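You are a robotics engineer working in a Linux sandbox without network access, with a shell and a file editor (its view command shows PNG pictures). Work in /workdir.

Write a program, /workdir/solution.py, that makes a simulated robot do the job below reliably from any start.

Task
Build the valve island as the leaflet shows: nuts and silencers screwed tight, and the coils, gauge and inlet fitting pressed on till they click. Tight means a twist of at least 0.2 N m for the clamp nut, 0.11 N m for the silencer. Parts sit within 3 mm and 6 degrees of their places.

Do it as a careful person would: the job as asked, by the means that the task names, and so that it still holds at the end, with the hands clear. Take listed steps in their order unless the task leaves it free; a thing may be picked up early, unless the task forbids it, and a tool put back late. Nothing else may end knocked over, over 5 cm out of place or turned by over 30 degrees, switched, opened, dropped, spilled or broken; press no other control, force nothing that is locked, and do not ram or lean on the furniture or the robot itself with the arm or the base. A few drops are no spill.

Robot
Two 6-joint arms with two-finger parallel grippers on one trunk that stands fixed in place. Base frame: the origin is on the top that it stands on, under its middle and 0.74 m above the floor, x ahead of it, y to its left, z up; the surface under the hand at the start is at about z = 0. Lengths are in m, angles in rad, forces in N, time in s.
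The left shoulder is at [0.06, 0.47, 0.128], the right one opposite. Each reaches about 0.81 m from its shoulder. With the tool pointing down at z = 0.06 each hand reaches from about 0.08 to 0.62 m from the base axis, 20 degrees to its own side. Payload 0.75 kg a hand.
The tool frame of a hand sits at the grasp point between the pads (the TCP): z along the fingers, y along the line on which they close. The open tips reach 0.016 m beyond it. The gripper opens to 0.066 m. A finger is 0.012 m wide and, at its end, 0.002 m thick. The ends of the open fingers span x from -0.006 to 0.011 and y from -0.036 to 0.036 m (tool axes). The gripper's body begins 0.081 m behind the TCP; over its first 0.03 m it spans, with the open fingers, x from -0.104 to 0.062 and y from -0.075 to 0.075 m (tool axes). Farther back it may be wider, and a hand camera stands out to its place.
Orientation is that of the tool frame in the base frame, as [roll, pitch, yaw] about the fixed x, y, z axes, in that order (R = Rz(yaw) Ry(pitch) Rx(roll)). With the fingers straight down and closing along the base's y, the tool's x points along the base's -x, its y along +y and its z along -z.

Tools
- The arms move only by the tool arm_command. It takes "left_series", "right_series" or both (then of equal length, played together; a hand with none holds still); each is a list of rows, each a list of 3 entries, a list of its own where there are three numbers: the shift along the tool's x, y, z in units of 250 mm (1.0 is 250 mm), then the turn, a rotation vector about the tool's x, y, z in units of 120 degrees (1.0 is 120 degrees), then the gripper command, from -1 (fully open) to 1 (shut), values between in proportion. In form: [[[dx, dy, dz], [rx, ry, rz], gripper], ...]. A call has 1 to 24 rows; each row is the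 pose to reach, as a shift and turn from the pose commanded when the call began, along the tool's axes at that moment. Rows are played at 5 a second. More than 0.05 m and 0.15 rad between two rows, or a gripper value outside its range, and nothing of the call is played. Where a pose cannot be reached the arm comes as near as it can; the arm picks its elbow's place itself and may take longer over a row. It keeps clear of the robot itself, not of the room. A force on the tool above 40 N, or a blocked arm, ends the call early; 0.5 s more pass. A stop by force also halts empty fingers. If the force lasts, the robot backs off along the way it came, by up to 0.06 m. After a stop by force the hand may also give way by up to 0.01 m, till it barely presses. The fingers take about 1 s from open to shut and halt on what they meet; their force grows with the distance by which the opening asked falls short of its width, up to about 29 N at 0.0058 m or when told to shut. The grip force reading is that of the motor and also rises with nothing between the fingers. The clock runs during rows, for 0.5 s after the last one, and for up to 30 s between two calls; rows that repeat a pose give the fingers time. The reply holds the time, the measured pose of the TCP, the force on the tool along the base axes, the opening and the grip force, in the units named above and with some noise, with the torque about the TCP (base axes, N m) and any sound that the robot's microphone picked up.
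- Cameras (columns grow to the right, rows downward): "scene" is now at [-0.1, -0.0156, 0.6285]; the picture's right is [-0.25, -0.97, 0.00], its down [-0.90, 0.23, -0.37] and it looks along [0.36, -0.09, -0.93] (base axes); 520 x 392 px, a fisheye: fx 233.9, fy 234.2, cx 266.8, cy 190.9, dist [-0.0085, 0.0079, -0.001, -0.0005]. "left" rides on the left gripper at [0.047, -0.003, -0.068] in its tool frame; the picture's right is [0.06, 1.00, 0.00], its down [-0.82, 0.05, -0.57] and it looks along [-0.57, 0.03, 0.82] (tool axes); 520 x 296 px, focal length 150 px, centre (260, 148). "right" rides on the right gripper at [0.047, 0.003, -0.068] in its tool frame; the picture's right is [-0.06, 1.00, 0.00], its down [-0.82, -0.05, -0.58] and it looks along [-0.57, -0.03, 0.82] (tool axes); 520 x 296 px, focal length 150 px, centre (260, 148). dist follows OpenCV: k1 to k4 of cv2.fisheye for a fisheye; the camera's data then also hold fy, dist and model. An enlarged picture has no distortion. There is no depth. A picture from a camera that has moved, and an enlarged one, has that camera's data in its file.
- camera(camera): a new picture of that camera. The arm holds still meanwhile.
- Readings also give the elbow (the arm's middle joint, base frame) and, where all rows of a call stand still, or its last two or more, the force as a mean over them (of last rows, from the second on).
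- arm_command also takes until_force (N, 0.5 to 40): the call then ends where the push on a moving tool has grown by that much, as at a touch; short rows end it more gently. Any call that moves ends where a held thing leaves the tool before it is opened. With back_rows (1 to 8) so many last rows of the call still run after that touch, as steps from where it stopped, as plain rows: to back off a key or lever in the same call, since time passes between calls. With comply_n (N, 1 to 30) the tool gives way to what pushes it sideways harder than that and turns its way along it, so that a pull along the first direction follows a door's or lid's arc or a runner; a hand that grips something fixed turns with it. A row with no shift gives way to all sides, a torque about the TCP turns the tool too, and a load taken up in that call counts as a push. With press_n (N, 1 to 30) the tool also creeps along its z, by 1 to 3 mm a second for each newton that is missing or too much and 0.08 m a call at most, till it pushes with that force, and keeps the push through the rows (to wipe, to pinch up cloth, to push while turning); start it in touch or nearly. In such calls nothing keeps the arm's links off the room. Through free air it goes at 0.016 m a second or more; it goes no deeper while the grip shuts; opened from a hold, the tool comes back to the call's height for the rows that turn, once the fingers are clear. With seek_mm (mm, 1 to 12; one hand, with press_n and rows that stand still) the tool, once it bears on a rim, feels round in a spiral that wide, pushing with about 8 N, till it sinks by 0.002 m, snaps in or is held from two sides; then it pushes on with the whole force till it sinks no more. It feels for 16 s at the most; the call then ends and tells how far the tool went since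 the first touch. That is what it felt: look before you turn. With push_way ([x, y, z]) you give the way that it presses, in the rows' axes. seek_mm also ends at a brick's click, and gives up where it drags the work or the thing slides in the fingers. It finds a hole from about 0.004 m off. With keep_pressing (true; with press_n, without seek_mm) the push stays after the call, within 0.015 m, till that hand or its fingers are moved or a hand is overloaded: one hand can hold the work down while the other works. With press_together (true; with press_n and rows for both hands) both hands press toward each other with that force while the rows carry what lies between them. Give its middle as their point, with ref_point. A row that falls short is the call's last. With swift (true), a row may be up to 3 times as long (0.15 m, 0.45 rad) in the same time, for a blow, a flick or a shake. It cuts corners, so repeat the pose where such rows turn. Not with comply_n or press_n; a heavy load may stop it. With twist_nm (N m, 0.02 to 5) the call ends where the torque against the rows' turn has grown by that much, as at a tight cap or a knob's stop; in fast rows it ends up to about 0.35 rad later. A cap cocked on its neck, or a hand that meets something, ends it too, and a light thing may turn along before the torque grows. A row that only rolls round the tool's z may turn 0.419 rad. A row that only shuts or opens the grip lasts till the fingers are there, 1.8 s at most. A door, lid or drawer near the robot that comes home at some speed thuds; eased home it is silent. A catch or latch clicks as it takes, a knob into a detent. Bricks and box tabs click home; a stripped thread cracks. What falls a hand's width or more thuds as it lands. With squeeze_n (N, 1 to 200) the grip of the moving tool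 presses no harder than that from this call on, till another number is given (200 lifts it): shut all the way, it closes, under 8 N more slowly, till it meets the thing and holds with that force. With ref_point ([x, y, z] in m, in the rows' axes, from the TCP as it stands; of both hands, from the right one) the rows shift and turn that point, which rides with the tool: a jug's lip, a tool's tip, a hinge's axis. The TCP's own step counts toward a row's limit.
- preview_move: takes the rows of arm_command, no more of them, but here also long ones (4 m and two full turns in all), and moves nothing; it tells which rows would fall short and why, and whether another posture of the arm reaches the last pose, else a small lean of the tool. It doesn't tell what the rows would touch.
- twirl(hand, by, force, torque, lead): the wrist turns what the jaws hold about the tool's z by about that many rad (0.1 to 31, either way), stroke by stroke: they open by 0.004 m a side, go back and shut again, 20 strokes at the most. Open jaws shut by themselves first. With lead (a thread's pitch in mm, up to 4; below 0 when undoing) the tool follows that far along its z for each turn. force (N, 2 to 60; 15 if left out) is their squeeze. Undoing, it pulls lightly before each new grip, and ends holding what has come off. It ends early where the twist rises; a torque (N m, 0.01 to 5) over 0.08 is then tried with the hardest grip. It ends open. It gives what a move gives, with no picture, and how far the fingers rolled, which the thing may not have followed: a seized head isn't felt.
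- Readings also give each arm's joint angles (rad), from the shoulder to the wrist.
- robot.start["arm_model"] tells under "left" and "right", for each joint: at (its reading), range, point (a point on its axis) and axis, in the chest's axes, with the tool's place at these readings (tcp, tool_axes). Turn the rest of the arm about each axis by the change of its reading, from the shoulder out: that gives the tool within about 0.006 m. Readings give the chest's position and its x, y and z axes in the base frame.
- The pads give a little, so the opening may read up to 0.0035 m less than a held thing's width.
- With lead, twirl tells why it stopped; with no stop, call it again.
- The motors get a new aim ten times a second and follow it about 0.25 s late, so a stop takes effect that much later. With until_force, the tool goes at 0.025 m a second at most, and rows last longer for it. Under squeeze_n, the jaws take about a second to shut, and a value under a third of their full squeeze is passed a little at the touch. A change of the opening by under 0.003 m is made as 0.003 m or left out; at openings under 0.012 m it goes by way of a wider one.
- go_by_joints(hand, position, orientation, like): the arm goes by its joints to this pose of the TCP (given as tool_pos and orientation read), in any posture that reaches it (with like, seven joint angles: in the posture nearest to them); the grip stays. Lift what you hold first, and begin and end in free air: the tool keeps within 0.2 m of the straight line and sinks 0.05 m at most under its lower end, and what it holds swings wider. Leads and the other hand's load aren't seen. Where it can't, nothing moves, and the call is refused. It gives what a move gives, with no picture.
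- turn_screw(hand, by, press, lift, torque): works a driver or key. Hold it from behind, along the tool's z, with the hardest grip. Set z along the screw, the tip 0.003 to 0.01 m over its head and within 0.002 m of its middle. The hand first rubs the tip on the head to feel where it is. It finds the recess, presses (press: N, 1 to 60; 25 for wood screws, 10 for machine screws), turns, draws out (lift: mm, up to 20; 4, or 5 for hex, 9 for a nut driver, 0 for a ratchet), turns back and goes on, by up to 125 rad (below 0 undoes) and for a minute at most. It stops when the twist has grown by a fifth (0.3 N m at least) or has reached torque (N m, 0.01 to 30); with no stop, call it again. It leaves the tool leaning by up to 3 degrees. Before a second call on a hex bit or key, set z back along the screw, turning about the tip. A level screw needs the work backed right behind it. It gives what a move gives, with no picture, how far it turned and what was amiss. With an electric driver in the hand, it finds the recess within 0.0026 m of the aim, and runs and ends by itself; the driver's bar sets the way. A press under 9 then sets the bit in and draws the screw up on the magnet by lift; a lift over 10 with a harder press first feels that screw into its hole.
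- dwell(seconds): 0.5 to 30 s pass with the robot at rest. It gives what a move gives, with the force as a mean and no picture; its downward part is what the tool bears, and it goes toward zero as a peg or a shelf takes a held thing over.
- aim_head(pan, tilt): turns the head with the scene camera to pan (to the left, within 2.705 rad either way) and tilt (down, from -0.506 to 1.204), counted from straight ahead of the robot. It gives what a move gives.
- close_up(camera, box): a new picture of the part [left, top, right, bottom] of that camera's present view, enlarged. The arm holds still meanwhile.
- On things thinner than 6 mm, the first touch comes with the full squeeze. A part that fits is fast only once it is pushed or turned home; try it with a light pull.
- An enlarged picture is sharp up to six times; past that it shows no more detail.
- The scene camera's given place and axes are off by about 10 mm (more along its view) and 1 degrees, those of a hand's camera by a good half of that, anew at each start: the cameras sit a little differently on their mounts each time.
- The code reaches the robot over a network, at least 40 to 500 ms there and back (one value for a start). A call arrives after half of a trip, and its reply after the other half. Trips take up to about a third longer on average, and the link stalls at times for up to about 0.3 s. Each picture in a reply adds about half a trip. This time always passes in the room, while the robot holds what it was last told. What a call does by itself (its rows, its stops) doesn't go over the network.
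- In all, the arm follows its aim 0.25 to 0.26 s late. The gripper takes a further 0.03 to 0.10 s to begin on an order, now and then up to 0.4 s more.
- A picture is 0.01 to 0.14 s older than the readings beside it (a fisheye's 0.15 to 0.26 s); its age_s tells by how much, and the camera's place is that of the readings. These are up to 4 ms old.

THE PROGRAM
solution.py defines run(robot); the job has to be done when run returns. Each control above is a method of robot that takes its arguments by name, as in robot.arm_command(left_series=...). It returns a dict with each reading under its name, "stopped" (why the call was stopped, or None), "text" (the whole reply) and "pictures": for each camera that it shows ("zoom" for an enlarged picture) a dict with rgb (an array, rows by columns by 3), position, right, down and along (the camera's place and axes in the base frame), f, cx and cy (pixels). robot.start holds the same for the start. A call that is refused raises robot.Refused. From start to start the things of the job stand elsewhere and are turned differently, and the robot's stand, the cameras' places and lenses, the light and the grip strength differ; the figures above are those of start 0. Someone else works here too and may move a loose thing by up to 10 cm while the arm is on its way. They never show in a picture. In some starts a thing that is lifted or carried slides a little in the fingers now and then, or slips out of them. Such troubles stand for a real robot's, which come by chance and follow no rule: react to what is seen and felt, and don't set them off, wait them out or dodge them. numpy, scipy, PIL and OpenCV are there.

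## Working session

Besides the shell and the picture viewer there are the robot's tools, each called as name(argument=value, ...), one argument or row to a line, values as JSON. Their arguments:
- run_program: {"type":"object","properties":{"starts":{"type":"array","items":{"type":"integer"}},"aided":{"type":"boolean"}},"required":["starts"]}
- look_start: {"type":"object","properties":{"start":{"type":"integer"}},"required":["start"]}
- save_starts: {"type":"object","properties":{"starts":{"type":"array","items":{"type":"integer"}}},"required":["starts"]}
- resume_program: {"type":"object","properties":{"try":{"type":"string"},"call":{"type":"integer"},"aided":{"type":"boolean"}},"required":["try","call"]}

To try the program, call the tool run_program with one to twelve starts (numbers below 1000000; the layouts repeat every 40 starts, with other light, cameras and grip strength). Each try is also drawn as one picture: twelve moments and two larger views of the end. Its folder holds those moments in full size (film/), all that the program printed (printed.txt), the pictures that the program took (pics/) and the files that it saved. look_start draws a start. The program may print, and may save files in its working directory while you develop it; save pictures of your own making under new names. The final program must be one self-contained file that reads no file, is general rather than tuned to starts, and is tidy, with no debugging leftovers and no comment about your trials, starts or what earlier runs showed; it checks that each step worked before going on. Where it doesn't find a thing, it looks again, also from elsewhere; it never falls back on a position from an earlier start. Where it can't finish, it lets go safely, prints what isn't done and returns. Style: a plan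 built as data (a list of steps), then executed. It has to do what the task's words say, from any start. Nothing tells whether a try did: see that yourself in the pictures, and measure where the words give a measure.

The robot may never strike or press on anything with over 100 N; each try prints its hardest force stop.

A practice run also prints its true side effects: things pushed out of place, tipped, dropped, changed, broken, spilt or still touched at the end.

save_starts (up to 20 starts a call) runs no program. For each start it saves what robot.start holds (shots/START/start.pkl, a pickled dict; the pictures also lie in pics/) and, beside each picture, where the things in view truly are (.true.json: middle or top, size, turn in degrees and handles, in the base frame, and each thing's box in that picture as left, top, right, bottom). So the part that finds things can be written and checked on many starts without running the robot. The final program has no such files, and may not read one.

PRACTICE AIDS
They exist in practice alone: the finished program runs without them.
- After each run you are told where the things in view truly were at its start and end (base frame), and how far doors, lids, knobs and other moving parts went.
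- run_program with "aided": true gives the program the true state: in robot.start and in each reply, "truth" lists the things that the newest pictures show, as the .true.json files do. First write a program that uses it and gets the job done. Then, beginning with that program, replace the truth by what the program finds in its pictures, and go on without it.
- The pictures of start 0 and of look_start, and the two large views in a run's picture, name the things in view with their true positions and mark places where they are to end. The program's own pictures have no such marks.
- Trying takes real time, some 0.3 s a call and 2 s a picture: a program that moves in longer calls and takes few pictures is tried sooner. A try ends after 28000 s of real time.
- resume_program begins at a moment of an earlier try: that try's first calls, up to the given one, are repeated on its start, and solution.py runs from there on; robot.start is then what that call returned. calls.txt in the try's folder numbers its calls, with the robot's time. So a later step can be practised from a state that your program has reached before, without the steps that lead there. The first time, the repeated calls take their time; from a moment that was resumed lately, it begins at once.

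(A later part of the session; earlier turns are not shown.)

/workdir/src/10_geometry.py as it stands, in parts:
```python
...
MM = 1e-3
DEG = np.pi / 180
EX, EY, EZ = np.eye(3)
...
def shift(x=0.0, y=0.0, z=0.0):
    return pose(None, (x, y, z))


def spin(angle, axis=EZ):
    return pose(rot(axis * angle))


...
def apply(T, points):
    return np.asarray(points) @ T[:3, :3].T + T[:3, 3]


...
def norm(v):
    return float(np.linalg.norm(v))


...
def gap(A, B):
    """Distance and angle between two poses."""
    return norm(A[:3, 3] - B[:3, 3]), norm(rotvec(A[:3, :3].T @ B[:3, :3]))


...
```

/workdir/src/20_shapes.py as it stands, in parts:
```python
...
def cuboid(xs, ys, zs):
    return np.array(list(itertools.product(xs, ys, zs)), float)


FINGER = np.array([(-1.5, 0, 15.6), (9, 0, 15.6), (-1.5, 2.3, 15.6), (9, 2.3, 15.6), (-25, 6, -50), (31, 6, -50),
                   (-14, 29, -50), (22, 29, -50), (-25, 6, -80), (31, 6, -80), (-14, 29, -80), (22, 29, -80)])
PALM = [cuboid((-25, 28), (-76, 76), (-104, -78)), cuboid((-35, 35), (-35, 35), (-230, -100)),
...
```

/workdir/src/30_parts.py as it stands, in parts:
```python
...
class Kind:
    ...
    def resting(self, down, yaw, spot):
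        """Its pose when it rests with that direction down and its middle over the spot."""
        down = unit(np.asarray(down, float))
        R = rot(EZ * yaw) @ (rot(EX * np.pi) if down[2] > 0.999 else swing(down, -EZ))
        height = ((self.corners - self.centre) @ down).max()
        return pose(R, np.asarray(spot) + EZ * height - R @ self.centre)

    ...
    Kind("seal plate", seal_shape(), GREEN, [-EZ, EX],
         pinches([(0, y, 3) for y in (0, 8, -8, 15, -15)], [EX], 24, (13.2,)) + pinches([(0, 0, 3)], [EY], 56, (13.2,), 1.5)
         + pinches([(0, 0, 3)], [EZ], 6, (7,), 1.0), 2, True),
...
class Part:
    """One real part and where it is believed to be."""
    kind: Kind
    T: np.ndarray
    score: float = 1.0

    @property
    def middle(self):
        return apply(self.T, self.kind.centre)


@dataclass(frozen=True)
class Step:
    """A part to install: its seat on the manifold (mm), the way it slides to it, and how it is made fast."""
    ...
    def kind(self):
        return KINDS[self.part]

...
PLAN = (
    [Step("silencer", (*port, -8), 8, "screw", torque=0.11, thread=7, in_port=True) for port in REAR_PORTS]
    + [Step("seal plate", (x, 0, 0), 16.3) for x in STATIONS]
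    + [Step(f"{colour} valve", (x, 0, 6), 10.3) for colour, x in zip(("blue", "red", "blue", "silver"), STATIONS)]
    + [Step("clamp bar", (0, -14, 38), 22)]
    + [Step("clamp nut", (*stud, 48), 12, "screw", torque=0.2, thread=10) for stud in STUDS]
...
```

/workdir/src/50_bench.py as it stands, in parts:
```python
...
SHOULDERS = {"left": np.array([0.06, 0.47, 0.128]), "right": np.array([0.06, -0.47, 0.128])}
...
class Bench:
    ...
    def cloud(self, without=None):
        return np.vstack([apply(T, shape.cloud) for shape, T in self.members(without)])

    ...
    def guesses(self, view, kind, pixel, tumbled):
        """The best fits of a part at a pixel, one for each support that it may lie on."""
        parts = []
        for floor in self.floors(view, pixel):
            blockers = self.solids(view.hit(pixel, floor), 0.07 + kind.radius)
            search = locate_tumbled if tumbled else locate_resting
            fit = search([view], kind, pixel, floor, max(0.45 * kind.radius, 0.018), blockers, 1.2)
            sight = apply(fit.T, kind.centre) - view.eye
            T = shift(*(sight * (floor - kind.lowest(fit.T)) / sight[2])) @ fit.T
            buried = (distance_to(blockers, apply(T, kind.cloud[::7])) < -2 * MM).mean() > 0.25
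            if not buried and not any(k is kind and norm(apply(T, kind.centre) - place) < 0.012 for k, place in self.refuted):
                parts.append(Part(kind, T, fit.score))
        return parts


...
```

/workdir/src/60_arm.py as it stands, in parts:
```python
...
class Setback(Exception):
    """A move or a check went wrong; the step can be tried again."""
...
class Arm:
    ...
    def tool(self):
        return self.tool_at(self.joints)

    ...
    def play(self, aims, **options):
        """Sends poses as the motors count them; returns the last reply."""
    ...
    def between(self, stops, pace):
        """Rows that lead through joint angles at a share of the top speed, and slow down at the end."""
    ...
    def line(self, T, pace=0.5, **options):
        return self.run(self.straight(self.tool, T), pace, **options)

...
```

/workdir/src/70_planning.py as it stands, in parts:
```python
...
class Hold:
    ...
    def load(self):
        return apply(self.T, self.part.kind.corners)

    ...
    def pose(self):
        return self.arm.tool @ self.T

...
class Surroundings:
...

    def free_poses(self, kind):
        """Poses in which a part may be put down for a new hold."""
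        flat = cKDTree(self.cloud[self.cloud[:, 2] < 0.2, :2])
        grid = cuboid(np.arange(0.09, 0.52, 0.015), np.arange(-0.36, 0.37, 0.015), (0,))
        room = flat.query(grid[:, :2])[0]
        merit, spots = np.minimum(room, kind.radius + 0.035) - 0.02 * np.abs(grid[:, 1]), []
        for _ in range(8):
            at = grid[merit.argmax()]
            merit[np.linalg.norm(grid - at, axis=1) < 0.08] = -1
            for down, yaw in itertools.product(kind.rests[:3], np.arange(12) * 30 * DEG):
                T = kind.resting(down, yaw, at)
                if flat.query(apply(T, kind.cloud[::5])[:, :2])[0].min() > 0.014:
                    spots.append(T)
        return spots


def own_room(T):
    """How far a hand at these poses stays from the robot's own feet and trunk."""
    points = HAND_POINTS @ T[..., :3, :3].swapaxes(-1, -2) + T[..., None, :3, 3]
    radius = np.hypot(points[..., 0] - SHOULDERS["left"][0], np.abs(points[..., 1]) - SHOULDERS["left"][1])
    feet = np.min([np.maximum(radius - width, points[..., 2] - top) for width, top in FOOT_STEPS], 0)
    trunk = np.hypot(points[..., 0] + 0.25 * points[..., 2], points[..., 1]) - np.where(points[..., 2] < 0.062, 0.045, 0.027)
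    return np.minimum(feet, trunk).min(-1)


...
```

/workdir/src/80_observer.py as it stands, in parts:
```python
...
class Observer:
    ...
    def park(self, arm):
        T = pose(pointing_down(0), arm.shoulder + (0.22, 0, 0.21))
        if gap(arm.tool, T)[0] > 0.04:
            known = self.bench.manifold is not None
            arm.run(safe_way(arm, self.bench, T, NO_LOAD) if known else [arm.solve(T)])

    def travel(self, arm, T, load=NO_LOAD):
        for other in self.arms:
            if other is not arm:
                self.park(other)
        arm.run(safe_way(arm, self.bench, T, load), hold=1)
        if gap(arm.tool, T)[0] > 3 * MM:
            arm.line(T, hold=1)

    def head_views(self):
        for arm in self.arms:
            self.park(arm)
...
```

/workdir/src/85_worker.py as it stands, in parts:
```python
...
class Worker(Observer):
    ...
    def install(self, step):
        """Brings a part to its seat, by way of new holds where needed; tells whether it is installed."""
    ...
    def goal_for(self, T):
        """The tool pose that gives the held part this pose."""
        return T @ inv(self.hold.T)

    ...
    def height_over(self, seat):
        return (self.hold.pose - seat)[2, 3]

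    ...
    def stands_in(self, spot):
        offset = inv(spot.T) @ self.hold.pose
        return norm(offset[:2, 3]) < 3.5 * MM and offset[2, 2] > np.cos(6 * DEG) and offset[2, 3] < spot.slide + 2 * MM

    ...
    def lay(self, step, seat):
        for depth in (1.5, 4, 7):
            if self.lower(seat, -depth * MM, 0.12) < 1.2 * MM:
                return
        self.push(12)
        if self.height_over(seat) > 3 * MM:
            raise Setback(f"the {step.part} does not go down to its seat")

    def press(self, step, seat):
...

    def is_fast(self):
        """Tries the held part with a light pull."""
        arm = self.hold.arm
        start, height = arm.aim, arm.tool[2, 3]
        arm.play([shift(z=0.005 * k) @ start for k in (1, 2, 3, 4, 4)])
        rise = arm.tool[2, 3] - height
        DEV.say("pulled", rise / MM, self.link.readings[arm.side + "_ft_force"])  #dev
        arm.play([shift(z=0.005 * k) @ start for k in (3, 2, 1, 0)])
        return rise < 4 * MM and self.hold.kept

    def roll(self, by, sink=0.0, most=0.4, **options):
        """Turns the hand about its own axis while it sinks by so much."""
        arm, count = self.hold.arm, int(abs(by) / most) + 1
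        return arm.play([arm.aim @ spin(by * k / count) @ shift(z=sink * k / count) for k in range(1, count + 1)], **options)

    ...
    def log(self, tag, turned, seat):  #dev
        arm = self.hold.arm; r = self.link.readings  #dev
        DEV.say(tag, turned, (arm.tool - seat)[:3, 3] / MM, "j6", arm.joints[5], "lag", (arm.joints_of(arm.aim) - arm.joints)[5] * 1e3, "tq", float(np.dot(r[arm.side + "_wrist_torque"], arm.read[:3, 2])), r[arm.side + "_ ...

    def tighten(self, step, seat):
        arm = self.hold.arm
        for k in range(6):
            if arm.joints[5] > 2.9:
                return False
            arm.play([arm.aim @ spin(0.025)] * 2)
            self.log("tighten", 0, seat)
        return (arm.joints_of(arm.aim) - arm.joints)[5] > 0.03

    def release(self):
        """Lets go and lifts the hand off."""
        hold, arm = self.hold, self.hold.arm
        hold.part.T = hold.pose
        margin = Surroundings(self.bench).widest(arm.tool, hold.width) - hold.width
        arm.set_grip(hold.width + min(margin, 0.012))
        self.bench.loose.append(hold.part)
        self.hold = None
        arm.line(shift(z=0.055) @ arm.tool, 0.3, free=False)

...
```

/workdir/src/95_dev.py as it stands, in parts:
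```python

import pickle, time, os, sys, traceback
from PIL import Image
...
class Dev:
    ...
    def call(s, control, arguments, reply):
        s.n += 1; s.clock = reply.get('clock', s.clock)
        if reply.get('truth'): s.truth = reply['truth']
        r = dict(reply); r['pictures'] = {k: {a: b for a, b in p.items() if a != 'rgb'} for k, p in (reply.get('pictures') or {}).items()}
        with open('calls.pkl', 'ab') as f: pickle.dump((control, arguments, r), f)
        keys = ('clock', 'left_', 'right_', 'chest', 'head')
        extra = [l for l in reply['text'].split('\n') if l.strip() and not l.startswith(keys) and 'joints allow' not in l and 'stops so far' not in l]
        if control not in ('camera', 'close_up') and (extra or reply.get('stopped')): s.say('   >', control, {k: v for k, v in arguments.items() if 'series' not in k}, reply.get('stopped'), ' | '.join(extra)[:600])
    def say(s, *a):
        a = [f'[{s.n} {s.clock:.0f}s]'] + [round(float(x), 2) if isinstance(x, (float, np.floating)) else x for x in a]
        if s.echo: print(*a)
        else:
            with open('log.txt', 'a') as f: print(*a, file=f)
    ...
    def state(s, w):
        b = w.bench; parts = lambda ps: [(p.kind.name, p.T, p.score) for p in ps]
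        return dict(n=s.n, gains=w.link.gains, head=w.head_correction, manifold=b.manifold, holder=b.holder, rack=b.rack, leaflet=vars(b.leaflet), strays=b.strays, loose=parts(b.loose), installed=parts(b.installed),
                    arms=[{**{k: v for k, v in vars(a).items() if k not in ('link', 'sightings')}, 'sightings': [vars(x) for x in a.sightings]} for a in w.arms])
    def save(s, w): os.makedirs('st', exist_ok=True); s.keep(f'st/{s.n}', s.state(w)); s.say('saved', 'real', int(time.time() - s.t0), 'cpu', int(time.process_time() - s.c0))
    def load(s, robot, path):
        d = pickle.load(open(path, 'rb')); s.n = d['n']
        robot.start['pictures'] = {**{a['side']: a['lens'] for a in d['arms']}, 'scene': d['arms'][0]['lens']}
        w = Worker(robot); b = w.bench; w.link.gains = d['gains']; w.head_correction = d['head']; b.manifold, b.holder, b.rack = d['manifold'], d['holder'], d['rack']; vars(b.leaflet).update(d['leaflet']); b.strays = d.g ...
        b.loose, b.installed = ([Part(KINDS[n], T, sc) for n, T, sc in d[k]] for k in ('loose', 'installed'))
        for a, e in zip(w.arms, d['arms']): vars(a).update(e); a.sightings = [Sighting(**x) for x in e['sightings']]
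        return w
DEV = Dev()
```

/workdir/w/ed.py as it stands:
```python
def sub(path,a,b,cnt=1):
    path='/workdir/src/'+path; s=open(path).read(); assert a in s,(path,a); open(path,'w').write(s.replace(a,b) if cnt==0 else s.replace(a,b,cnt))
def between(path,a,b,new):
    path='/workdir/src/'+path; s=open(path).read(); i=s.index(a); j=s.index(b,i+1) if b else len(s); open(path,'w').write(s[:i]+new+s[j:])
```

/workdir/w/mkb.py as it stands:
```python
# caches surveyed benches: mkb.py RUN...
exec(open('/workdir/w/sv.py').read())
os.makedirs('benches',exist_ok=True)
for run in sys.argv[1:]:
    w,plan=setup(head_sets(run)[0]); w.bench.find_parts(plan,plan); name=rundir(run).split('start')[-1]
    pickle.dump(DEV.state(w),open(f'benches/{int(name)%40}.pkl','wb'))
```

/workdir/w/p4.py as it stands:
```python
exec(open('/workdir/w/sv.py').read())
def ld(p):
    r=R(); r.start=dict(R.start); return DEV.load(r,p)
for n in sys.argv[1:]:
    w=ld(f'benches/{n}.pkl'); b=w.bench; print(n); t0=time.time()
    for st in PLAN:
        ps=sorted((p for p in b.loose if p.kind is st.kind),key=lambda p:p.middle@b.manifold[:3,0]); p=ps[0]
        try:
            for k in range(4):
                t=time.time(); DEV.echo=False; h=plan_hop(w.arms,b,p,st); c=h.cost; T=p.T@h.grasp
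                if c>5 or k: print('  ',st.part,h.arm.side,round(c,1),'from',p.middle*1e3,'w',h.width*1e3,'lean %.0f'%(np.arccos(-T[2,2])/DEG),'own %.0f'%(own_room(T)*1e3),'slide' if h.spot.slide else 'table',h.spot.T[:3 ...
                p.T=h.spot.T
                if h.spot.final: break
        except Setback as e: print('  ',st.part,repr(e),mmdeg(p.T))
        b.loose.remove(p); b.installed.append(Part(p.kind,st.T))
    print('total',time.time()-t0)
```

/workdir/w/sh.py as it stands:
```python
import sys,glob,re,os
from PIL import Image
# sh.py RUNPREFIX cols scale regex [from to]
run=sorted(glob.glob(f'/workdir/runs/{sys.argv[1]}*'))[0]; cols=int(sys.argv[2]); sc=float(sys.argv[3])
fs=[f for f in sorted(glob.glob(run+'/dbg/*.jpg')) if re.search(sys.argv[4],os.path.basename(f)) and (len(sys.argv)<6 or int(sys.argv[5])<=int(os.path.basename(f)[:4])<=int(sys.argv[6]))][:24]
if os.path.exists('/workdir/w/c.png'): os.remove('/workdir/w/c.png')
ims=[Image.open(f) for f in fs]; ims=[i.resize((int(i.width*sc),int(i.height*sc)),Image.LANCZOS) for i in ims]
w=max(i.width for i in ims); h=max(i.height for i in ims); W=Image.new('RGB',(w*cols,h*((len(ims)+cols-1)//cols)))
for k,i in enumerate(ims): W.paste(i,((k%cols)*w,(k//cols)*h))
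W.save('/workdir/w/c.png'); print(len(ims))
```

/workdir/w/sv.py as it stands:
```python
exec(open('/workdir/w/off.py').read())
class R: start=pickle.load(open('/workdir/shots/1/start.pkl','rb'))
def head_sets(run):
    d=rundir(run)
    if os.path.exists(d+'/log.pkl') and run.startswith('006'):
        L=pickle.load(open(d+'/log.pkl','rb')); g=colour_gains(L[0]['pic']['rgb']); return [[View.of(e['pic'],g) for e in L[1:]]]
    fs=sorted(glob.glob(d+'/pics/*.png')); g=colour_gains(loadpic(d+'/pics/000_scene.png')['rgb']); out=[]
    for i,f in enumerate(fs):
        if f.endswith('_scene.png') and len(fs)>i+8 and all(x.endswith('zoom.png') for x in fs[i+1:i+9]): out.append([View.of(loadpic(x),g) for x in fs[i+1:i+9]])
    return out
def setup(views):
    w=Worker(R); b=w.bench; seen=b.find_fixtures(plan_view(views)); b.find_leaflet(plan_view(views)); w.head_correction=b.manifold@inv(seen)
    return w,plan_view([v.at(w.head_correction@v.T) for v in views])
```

```bash
cd /workdir/w; export OMP_NUM_THREADS=1 OPENBLAS_NUM_THREADS=1; python3 - <<'E'
exec(open('ed.py').read())
between('70_planning.py','    def free_poses','def own_room','''    def free_poses(self, kind):
        """Poses in which a part may be put down for a new hold; the first spots suit both arms."""
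        flat = cKDTree(self.cloud[self.cloud[:, 2] < 0.2, :2])
        grid = cuboid(np.arange(0.09, 0.52, 0.01), np.arange(-0.36, 0.37, 0.01), (0,))
        far = np.max([np.linalg.norm((grid - shoulder)[:, :2], axis=1) for shoulder in SHOULDERS.values()], 0)
        merit, spots = np.minimum(flat.query(grid[:, :2])[0], kind.radius + 0.04) - 0.03 * far, []
        for limit in (0.56, 0.56, 0.58, 0.58, 0.6, 0.63, 1, 1, 1):
            at = grid[(merit - (far > limit)).argmax()]
            merit[np.linalg.norm(grid - at, axis=1) < 0.05] = -1
            for down, yaw in itertools.product(kind.rests[:3], np.arange(12) * 30 * DEG):
                T = kind.resting(down, yaw, at)
                if flat.query(apply(T, kind.cloud[::5])[:, :2])[0].min() > 0.012:
                    spots.append(T)
        return spots


''')
sub('30_parts.py',"[EX], 24, (13.2,))","[EX], 24, (13.2, 14.5))")
sub('50_bench.py',"apply(T, kind.cloud[::7])) < -2 * MM).mean() > 0.25","apply(T, kind.cloud[::7]) + EZ * 3 * MM) < -2 * MM).mean() > 0.15")
sub('80_observer.py',"""            arm.line(T, hold=1)
""","""            arm.line(T, hold=1)
        if gap(arm.tool, T)[0] > 12 * MM:
            raise Setback(f"the {arm.side} arm does not get there")
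""")
between('85_worker.py','    def is_fast','    def roll','''    def is_fast(self):
        """Tries the held part with a light pull."""
        arm = self.hold.arm
        aim, height = arm.aim, arm.tool[2, 3]
        arm.line(shift(z=0.009) @ arm.tool, 0.2, hold=1, free=False)
        rise = arm.tool[2, 3] - height
        DEV.say("pulled", rise / MM, self.link.readings[arm.side + "_ft_force"])  #dev
        if rise < 4 * MM:
            arm.play([aim])
        return rise < 4 * MM and self.hold.kept

''')
between('85_worker.py','    def tighten','    def release','''    def tighten(self, step, seat):
        """Turns on in small steps until the twist is well above the least that counts as tight."""
        arm, twists = self.hold.arm, [0.0]
        while len(twists) < 12 and arm.joints[5] < 2.95:
            arm.play([arm.aim @ spin(0.02)] * 2)
            twists.append(arm.twist)
            self.log("tighten", 0, seat)  #dev
            if min(twists[-2:]) > step.torque + 0.1:
                return True
        return np.mean(twists[-5:]) > step.torque + 0.05

''')
sub('60_arm.py','''    @property
    def joints(self):''','''    @property
    def twist(self):
        """The torque with which the hand turns what it holds clockwise."""
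        return -float(np.dot(self.link.readings[self.side + "_wrist_torque"], self.read[:3, 2]))

    @property
    def joints(self):''')
E
python3 mkb.py 012 >/dev/null;  python3 p4.py 1 29 | grep -v "silencer\|fitting"; cat > res.py <<'E'
def work(worker):
    global MOST_TRIES
    MOST_TRIES=6; fails=0
    for k in range(getattr(DEV,'step',0),len(PLAN)):
        step=PLAN[k]
        if step.part in SKIP: continue
        if not worker.install(step):
            print("not done:", step.part); fails+=1
            if worker.hold is not None or fails>1: break
        DEV.step=k+1; DEV.save(worker)
        if k>=LAST: break
    for arm in worker.arms: worker.park(arm)
_run=run
def run(robot):
  try: work(DEV.load(robot,STATE)) if STATE else _run(robot)
  except Exception: DEV.say(traceback.format_exc()); print(traceback.format_exc())
E
python3 - <<'E'
exec(open('/workdir/w/ed.py').read())
sub('95_dev.py',"return dict(n=s.n,","return dict(n=s.n, step=getattr(s, 'step', 0),")
sub('95_dev.py',"s.n = d['n']","s.n = d['n']; s.step = d.get('step', len(d['installed']))")
E
cat > ../b.sh <<'E'
#!/bin/bash
# b.sh [RUN CALL [LAST [SKIP]]]
cd /workdir; if [ -n "$1" -a "$1" != - ]; then d=$(ls -d runs/$1* | head -1); echo "STATE='/workdir/$d/st/$2.pkl'"; else echo "STATE=None"; fi > w/cfg.py
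echo "LAST=${3:-99}; SKIP='$4'.split(',')" >> w/cfg.py; ./build.sh dev w/cfg.py w/res.py; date
E
chmod +x ../b.sh; ../b.sh 015 114
```

```text
1
   seal plate left 9.6 from [231.06 206.01  17.4 ] w 24.0 lean 1 own 124 table [170.  10.  -0.] 1.0 0.3s
   seal plate right 0.4 from [170.  10.   3.] w 24.0 lean 0 own 93 slide [245.83 -96.02  32.  ] 1.0 0.0s
   gauge right 9.2 from [ 366.63 -238.76   18.44] w 32.0 lean 1 own 206 table [110. -50.  -0.] 1.0 0.9s
   gauge left 0.0 from [110.   -50.    18.35] w 32.0 lean 0 own 39 slide [229.22 101.7   20.  ] 1.0 0.0s
total 5.229553461074829
29
   seal plate left 9.6 from [235.61 182.15  17.15] w 24.0 lean 0 own 147 table [150. -30.  -0.] 1.0 0.3s
   seal plate right 0.4 from [150. -30.   3.] w 24.0 lean 0 own 71 slide [ 252.62 -120.22   32.  ] 1.0 0.0s
   clamp nut right 9.9 from [203.51   0.9    7.52] w 25.1 lean 15 own 114 table [140.  40.  -0.] 1.0 0.4s
   clamp nut left 0.2 from [140.   40.    7.5] w 25.1 lean 0 own 69 slide [239.85  31.89  80.  ] 1.0 0.0s
   gauge right 34.0 from [ 257.85 -266.79   18.37] w 32.0 lean 1 own 109 table [  90.  -110.    36.7] -1.0 4.3s
   gauge right 24.5 from [  90.   -110.     18.35] w 32.0 lean 45 own 33 table [ 105.89 -100.82   15.97] 0.0 2.7s
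   gauge right 12.0 from [  90.   -110.     15.97] w 32.0 lean 45 own 44 table [100. -60.  -0.] 1.0 0.7s
   gauge left 0.1 from [100.   -60.    18.35] w 32.0 lean 0 own 42 slide [235.12  77.43  20.  ] 1.0 0.0s
total 10.625619173049927
2394 solution.py
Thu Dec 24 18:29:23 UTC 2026
```

resume_program(
  try="015_start1",
  call=114,
)

```text
start 1: the program ran to its end; ended at 491 s after 107 calls; force stops 0; side effects: valve seal is still touched; picture: runs/017_start1/film.png
truly, at the start (base frame, m): clamp bar middle [0.39, 0.14, 0.005], turned 77.0 degrees; seal plate middle [0.23, 0.337, 0.017], turned -90.0 degrees; blue valve middle [0.325, -0.067, 0.028], turned -30.0 degrees; seal plate middle [0.23, 0.289, 0.017], turned -90.0 degrees; red valve middle [0.154, -0.073, 0.028], turned -45.0 degrees; seal plate middle [0.23, 0.241, 0.017], turned -90.0 degrees; blue valve middle [0.08, 0.034, 0.028], turned 14.0 degrees; seal plate middle [0.23, 0.193, 0.017], turned -90.0 degrees; silver valve middle [0.153, 0.179, 0.028], turned -74.0 degrees; solenoid coil middle [0.418, -0.118, 0.013], turned 100.0 degrees; solenoid coil middle [0.302, -0.436, 0.013], turned 135.0 degrees; solenoid coil middle [0.482, -0.181, 0.013], turned 37.0 degrees; solenoid coil middle [0.463, -0.467, 0.013], turned 23.0 degrees; clamp nut middle [0.365, -0.001, 0.008], turned 85.0 degrees; clamp nut middle [0.143, 0.044, 0.008], turned 115.0 degrees; silencer middle [0.204, -0.519, 0.009], turned 178.0 degrees
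truly, at the end (base frame, m): clamp bar middle [0.39, 0.14, 0.005], turned 77.0 degrees; seal plate middle [0.249, 0.011, 0.08], turned 88.0 degrees; blue valve middle [0.325, -0.067, 0.028], turned -30.0 degrees; seal plate middle [0.23, 0.289, 0.017], turned -90.0 degrees; red valve middle [0.154, -0.073, 0.028], turned -45.0 degrees; seal plate middle [0.23, 0.241, 0.017], turned -90.0 degrees; blue valve middle [0.08, 0.034, 0.028], turned 14.0 degrees; seal plate middle [0.23, 0.193, 0.017], turned -90.0 degrees; silver valve middle [0.153, 0.179, 0.028], turned -74.0 degrees; solenoid coil middle [0.418, -0.118, 0.013], turned 100.0 degrees; solenoid coil middle [0.302, -0.436, 0.013], turned 135.0 degrees; solenoid coil middle [0.482, -0.181, 0.013], turned 37.0 degrees; solenoid coil middle [0.463, -0.467, 0.013], turned 23.0 degrees; clamp nut middle [0.365, -0.001, 0.008], turned 85.0 degrees; clamp nut middle [0.143, 0.044, 0.008], turned 115.0 degrees; silencer middle [0.268, -0.188, 0.048], turned -98.0 degrees
seal plate: the seal plate does not go down to its seat
Traceback (most recent call last):
  File "solution.py", line 2393, in run
    try: work(DEV.load(robot,STATE)) if STATE else _run(robot)
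         ~~~~^^^^^^^^^^^^^^^^^^^^^^^
  File "solution.py", line 2385, in work
    if not worker.install(step):
           ~~~~~~~~~~~~~~^^^^^^
  File "solution.py", line 1991, in install
    if self.deliver(step):
       ~~~~~~~~~~~~^^^^^^
  File "solution.py", line 2086, in deliver
    if spot.final and step.in_port and self.stands_in(spot):
       ^^^^^^^^^^
AttributeError: 'NoneType' object has no attribute 'final'
```

```bash
cd /workdir; grep -v "turned\|back\|^ \|Trace" runs/017_start1/log.txt | cut -c1-190
```

```text
[114 0s] hop silencer right cost 18.14 legs 2 slant 60.0 checked 44 [ 205.55 -537.17    9.72  -86.99   23.56   19.92] -> [ 274.71 -191.92   24.38    0.      0.     44.02]
[118 270s] part silencer 0.74 [-7.39 -6.39 -1.34] low -1.16
[118 270s] hop silencer right cost 24.87 legs 3 slant 75.0 checked 171 [ 197.78 -543.55    9.91  -87.08   26.84   21.43] -> [ 113.5  -170.      9.53  -91.3   -51.83   91.3 ]
[119 274s]    > arm_command {} None right hand out of reach, approached as far as the arm can: row 5 (row 5: the arm would meet the robot's body; short by 0.004 m and 0.052 rad)
[121 279s] at grasp [ 1.35 -1.49 -2.42  0.19 -0.13  0.33]
[122 280s] at grasp [ 1.24 -1.7  -2.17  0.41  0.1   0.39]
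[123 282s] gripped 16.5 18.0 32.8
[126 289s] held 0.76 [ 0.41 -0.04 -2.01] [-0.66 -0.51  0.46]
[127 292s] lowered to -2.5 [ 1.39  0.35 -0.18  0.26  0.2  -0.25] [-1.1, 0.8, 2.0]
[129 295s] hop silencer right cost 9.53 legs 2 slant 45.0 checked 4 [ 113.68 -168.99    8.51  -91.08  -51.65   91.  ] -> [ 274.71 -191.92   24.38    0.      0.    134.02]
[132 304s] part silencer 0.79 [ 2.39 -2.8  -4.22] low -5.12
[132 304s] hop silencer right cost 9.62 legs 2 slant 45.0 checked 4 [ 116.05 -171.83    9.08  -95.01  -51.03   91.09] -> [ 274.71 -191.92   24.38    0.      0.    134.02]
[134 310s] at grasp [-1.6   1.   -2.01 -0.31  0.09 -0.26]
[135 311s] at grasp [-1.52  1.05 -2.1  -0.43 -0.32 -0.38]
[136 312s] gripped 16.6 18.0 33.0
[140 321s] held 0.67 [-2.39 -0.76 -2.23] [-3.01  2.23  1.36]
[140 321s] island 0.85 193.15 [-0.75 -0.57 -0.54] [ 0.09 -0.56 -0.47]
[140 321s] off [-2.18 -5.33 26.82  1.63 -2.45 -0.  ]
[141 324s] settled 0 [-0.66 -0.28 11.37 -0.12  0.25  0.08]
[142 324s] held 0.66 [-0.24 -0.06  0.38] [-0.01 -0.05  0.2 ]
[142 324s] island 0.79 209.5 [-0.9  -0.56 -0.09] [-0.1  -0.53 -0.38]
[142 324s] off [-1.22 -0.75 10.59 -0.33  0.27  0.  ]
[143 326s] settled 1 [-0.08  0.23 11.3  -0.31  0.19 -0.04]
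[144 328s] lowered to 3.0 [-0.5   0.25  6.53 -0.11 -0.11  0.23] [-1.4, -3.5, 6.5]
[145 328s] held 0.65 [-0.09 -0.15  0.1 ] [-1.04  0.76  0.75]
[145 328s] island 0.82 205.5 [-1.07 -0.75 -0.34] [-0.1  -0.55 -0.39]
[145 328s] off [-0.49  0.16  6.36  0.4  -0.75 -0.  ]
[147 332s] hop silencer right cost 0.34 legs 1 slant 0.0 checked 2 [ 273.77 -193.15   30.4     0.39   -0.12  129.38] -> [ 274.71 -191.92   24.38   -0.     -0.    -90.98]
[149 336s] part silencer 0.6 [ 0.02  0.71 -0.85] low 29.52
[149 336s] hop silencer right cost 0.33 legs 1 slant 0.0 checked 2 [ 274.04 -192.43   30.41   -0.29   -0.47  129.92] -> [ 274.71 -191.92   24.38   -0.     -0.    -90.98]
[151 341s] at grasp [ 0.05  0.92 -0.62  0.18 -0.34 -0.22]
[152 342s] gripped 16.5 18.0 32.7
[154 347s] pulled 1.94 [3.1, 4.7, -25.2]
[185 413s]    > arm_command {'twist_nm': 0.11} stopped in row 8 (right hand): the torque grew by the amount asked; the commanded pose is now the measured one stopped in row 8 (right hand): t
[186 414s] tighten 0 [-0.25  0.49 36.83] j6 -0.4 lag 21.99 tq 0.06 [-0.2, 0.1, 2.1] 16.5
[187 415s] tighten 0 [-0.24  0.49 36.83] j6 -0.4 lag 41.41 tq -0.12 [-0.8, -0.9, 1.9] 16.5
[188 416s] tighten 0 [-0.25  0.5  36.83] j6 -0.38 lag 49.48 tq -0.18 [-0.4, -1.4, 1.2] 16.5
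[189 417s] tighten 0 [-0.24  0.5  36.84] j6 -0.36 lag 49.99 tq -0.17 [-0.6, -1.3, 0.8] 16.5
[190 418s] tighten 0 [-0.24  0.5  36.84] j6 -0.35 lag 51.48 tq -0.2 [-0.8, -1.3, 0.6] 16.5
[191 419s] tighten 0 [-0.25  0.51 36.84] j6 -0.33 lag 53.6 tq -0.19 [0.7, -0.8, 0.2] 16.5
[192 420s] tighten 0 [-0.24  0.49 36.83] j6 -0.31 lag 57.1 tq -0.25 [-1.0, -1.4, 0.5] 16.5
[193 421s] tighten 0 [-0.24  0.5  36.83] j6 -0.28 lag 49.56 tq -0.21 [-0.9, -0.9, -0.2] 16.5
[197 426s] island 0.91 413.92 [-1.39 -0.49 -1.61] [ 0.84 -0.16 -0.07]
[197 426s] part silencer 0.62 [-0.07 -0.36 -0.53] low 22.91
[197 426s] RESULT silencer 0.62 [ 1.5   0.27  0.33 -0.98 -3.27 21.27]
[197 426s] saved real 118 cpu 8
[197 426s] hop seal plate left cost 0.42 legs 1 slant 0.0 checked 10 [246.71 333.24  14.66   0.54  -0.86  89.43] -> [260.47   5.55  32.38  -0.    -0.   -90.98]
[200 434s] part seal plate 0.94 [-5.5  -0.4  -0.12] low 14.21
[200 434s] hop seal plate left cost 0.41 legs 1 slant 0.0 checked 8 [241.17 332.83  14.71   0.83  -0.17  89.26] -> [260.47   5.55  32.38  -0.    -0.   -90.98]
[203 440s] at grasp [ 0.16  0.63  0.34 -0.22 -0.08 -0.33]
[204 442s] gripped 23.1 24.0 33.7
[207 450s] held 0.89 [-0.58 -0.33  1.12] [ 0.08 -1.08 -0.51]
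[207 450s] island 0.69 429.9 [ 0.22  0.32 -0.76] [ 0.07 -0.25  0.13]
[207 450s] off [ 0.71 -0.26 36.64 -0.66  0.51 -0.05]
[208 454s] settled 0 [-0.41 -0.4  17.06  0.12  0.54  0.15]
[209 454s] held 0.89 [0.06 0.1  0.07] [ 0.17 -0.05  0.02]
[209 454s] island 0.68 323.74 [ 0.1   0.08 -0.95] [ 0.22 -0.43  0.11]
[209 454s] off [-0.54  0.89 17.2  -0.    0.54  0.09]
[212 459s] settled 3 [-0.65  0.02 17.98  0.04  0.03  0.22]
[213 461s] lowered to 11.3 [-0.28 -0.67 14.28  0.13 -0.04 -0.26] [-0.9, -0.1, 6.1]
[214 463s] lowered to 8.3 [-0.31 -0.67 13.88  0.15 -0.05 -0.49] [0.1, -0.5, 11.5]
[215 480s]    > arm_command {'press_n': 8, 'seek_mm': 4, 'push_way': [-0.028374339790901554, -0.004756151369378263, 0.9995860522564238]} None the left tool went since the first touch: [0.000
[216 481s]    > arm_command {'until_force': 1} stopped in row 3 (left hand): the force on the tool changed by as much as was asked; the commanded pose now lies on the row's line, as far alon
[216 481s] pushed 1 [1.3, 0.9, -0.9] [268.47   5.81  58.81]
[217 483s] lowered to -1.5 [-0.6  -0.33 10.5  -0.15 -0.69 -1.95] [-3.0, 11.4, 19.5]
[218 485s] lowered to -4.0 [-0.62 -0.34 10.51 -0.2  -0.69 -2.06] [-1.4, 6.2, 25.7]
[219 487s] lowered to -7.0 [-0.52 -0.34 10.41 -0.2  -0.69 -2.06] [-5.0, 13.0, 24.1]
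[220 489s]    > arm_command {'until_force': 12} stopped in row 4 (left hand): the force on the tool changed by as much as was asked; the commanded pose now lies on the row's line, as far alo
[220 489s] pushed 12 [-0.8, 0.1, -1.5] [268.59   5.73  58.43]
[220 489s] SETBACK the seal plate does not go down to its seat
AttributeError: 'NoneType' object has no attribute 'final'
```

```bash
cd /workdir; grep -A0 "^\[215 \|^\[216 " runs/017_start1/log.txt | cut -c1-700; python3 w/sh.py 017 2 1 "held|island" 207 209
```

```text
[215 480s]    > arm_command {'press_n': 8, 'seek_mm': 4, 'push_way': [-0.028374339790901554, -0.004756151369378263, 0.9995860522564238]} None the left tool went since the first touch: [0.0003, 0.0004, -0.0035]
[216 481s]    > arm_command {'until_force': 1} stopped in row 3 (left hand): the force on the tool changed by as much as was asked; the commanded pose now lies on the row's line, as far along as the tool got stopped in row 3 (left hand): the force on the tool changed by as much as was asked; the commanded pose now lies on the row's line, as far along as the tool got
[216 481s] pushed 1 [1.3, 0.9, -0.9] [268.47   5.81  58.81]
4
```

View /workdir/w/c.png

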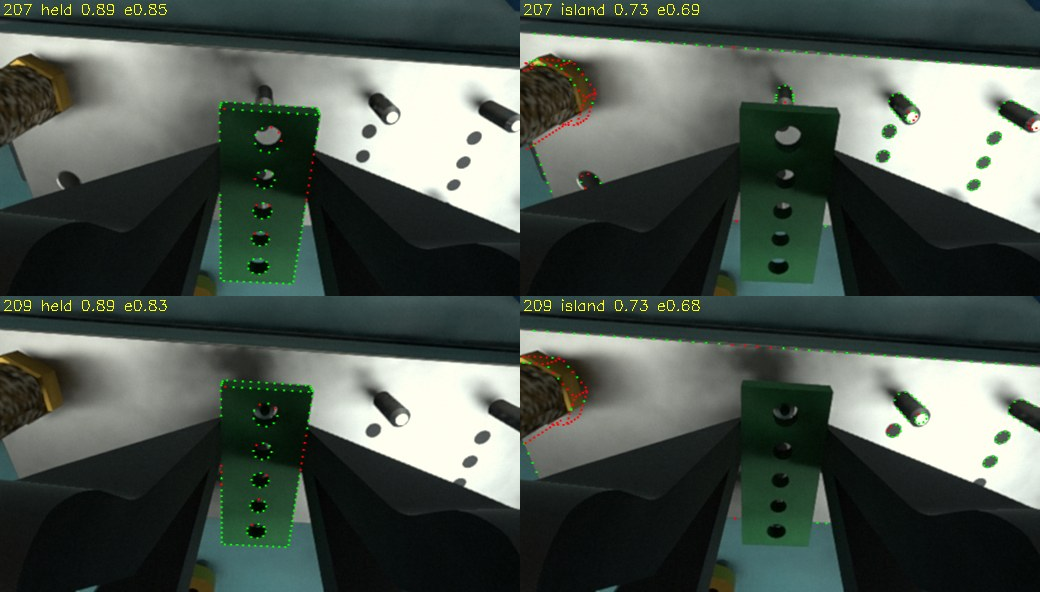

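View /workdir/runs/017_start1/film.png

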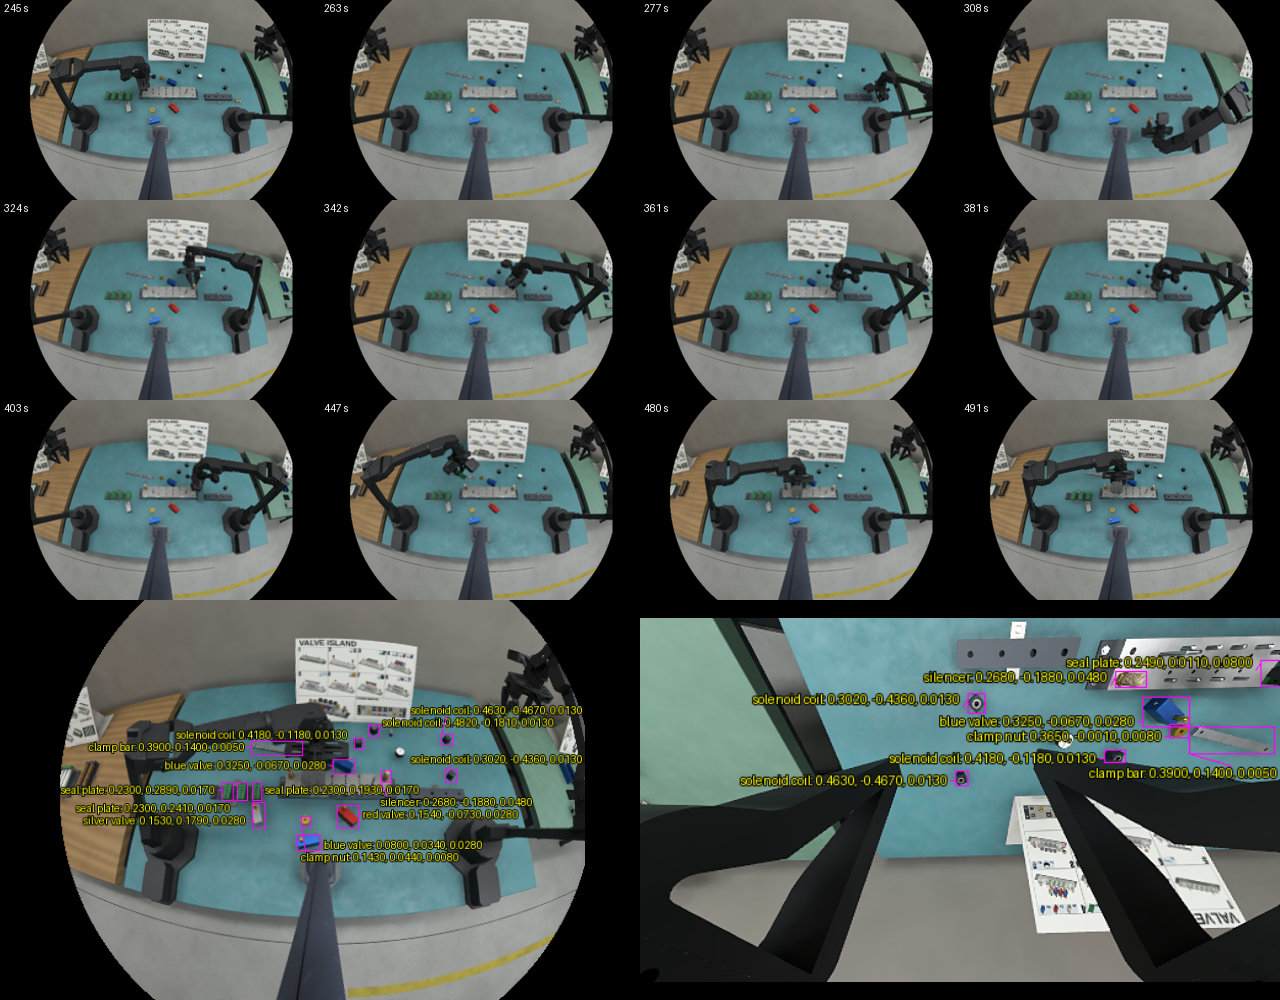

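```bash
cd /workdir; head -2 runs/017_start1/calls.txt; tail -1 runs/017_start1/calls.txt; python3 - <<'E'
exec(open('/workdir/w/ed.py').read())
sub('20_shapes.py','''(-25, 6, -50), (31, 6, -50),
                   (-14, 29, -50), (22, 29, -50), (-25, 6, -80), (31, 6, -80), (-14, 29, -80), (22, 29, -80)])''','''(-28, 6, -50), (31, 6, -50),
                   (-28, 29, -50), (23, 29, -50), (-28, 6, -80), (31, 6, -80), (-28, 29, -80), (23, 29, -80)])''')
sub('85_worker.py',"if spot.final and step.in_port and self.stands_in(spot):","if spot is not None and spot.final and step.in_port and self.stands_in(spot):")
sub('85_worker.py',"""        if self.height_over(seat) > 3 * MM:
            raise Setback(f"the {step.part} does not go down""","""        if self.height_over(seat) > 3 * MM:
            self.banned.append((self.hold.arm, self.goal_for(seat)))
            raise Setback(f"the {step.part} does not go down""")
sub('85_worker.py',"arm.line(shift(z=0.009) @ arm.tool","arm.line(shift(z=0.0065) @ arm.tool")
sub('85_worker.py',"rise < 4 * MM","rise < 3 * MM",0)
sub('95_dev.py',"reply.get('stopped'), ' | '.join(extra)[:600])","re.sub('; the commanded pose[^|]*', '', ' | '.join(extra))[:300])")
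sub('95_dev.py',"import pickle,","import re, pickle,")
sub('95_dev.py',"if 'series' not in k}","if 'series' not in k and k != 'push_way'}")
E
cd w; export OMP_NUM_THREADS=1 OPENBLAS_NUM_THREADS=1; python3 p4.py 1 29 7 | grep -v "silencer\|fitting\|gauge"; cd ..; ./b.sh 017 197
```

```text
1 1.9 s arm_command
2 3.1 s aim_head
221 491.0 s arm_command
1
   seal plate left 10.0 from [231.06 206.01  17.4 ] w 24.0 lean 1 own 124 table [100. -30.  -0.] 1.0 0.8s
   seal plate right 0.5 from [100. -30.   3.] w 24.0 lean 0 own 47 slide [245.83 -96.02  32.  ] 1.0 0.1s
total 9.0704026222229
29
   seal plate left 9.6 from [235.61 182.15  17.15] w 24.0 lean 0 own 147 table [150. -30.  -0.] 1.0 0.6s
   seal plate right 0.4 from [150. -30.   3.] w 24.0 lean 0 own 71 slide [ 252.62 -120.22   32.  ] 1.0 0.1s
   clamp nut left 10.4 from [203.51   0.9    7.52] w 25.1 lean 15 own 64 table [130.  90.  -0.] 1.0 0.8s
   clamp nut left 0.2 from [130.   90.    7.5] w 25.1 lean 0 own 72 slide [239.85  31.89  80.  ] 1.0 0.0s
total 14.880941152572632
7
   coil left 10.6 from [533.93  63.04  13.22] w 23.0 lean 30 own 371 table [150. -40.  -0.] 1.0 0.6s
   coil left 0.1 from [150. -40.  13.] w 23.0 lean 0 own 73 slide [315.11 101.07  70.  ] 1.0 0.0s
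   coil right 9.9 from [449.45 -22.3   13.31] w 23.0 lean 16 own 365 table [100. -60.  -0.] 1.0 0.6s
   coil left 0.1 from [100. -60.  13.] w 23.0 lean 0 own 32 slide [314.68  61.07  70.  ] 1.0 0.0s
total 6.500160217285156
2395 solution.py
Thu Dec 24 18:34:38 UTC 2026
```

resume_program(
  try="017_start1",
  call=197,
)

```text
start 1: the program ran to its end; ended at 1835 s after 694 calls; force stops 2, the hardest at 46 N; side effects: none; picture: runs/018_start1/film.png
truly, at the start (base frame, m): clamp bar middle [0.39, 0.14, 0.005], turned 77.0 degrees; seal plate middle [0.23, 0.337, 0.017], turned -90.0 degrees; blue valve middle [0.325, -0.067, 0.028], turned -30.0 degrees; seal plate middle [0.23, 0.289, 0.017], turned -90.0 degrees; red valve middle [0.154, -0.073, 0.028], turned -45.0 degrees; seal plate middle [0.23, 0.241, 0.017], turned -90.0 degrees; blue valve middle [0.08, 0.034, 0.028], turned 14.0 degrees; seal plate middle [0.23, 0.193, 0.017], turned -90.0 degrees; silver valve middle [0.153, 0.179, 0.028], turned -74.0 degrees; solenoid coil middle [0.418, -0.118, 0.013], turned 100.0 degrees; solenoid coil middle [0.302, -0.436, 0.013], turned 135.0 degrees; solenoid coil middle [0.482, -0.181, 0.013], turned 37.0 degrees; solenoid coil middle [0.463, -0.467, 0.013], turned 23.0 degrees; clamp nut middle [0.365, -0.001, 0.008], turned 85.0 degrees; clamp nut middle [0.143, 0.044, 0.008], turned 115.0 degrees; silencer middle [0.204, -0.519, 0.009], turned 178.0 degrees
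truly, at the end (base frame, m): clamp bar middle [0.13, -0.063, 0.005], turned 105.0 degrees; seal plate middle [0.25, 0.01, 0.035], turned -90.0 degrees; blue valve middle [0.25, -0.07, 0.066], turned -90.0 degrees; seal plate middle [0.25, -0.03, 0.035], turned -90.0 degrees; red valve middle [0.25, -0.03, 0.066], turned -90.0 degrees; seal plate middle [0.25, -0.07, 0.035], turned 90.0 degrees; blue valve middle [0.25, 0.01, 0.066], turned -90.0 degrees; seal plate middle [0.25, -0.11, 0.035], turned 90.0 degrees; silver valve middle [0.25, -0.11, 0.066], turned -90.0 degrees; solenoid coil middle [0.265, 0.01, 0.083], turned 180.0 degrees; solenoid coil middle [0.265, -0.07, 0.083], turned -89.0 degrees; solenoid coil middle [0.265, -0.03, 0.084], turned -96.0 degrees; solenoid coil middle [0.265, -0.11, 0.083], turned 89.0 degrees; clamp nut middle [0.236, -0.142, 0.087], turned -150.0 degrees; clamp nut middle [0.236, 0.042, 0.087], turned 154.0 degrees; silencer middle [0.268, -0.188, 0.048], turned -98.0 degrees
blue valve: the fingers did not get down beside the blue valve
blue valve: the fingers did not get down beside the blue valve
clamp bar: the clamp bar does not go in
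coil: the fingers did not get down beside the coil
coil: the fingers did not get down beside the coil
```

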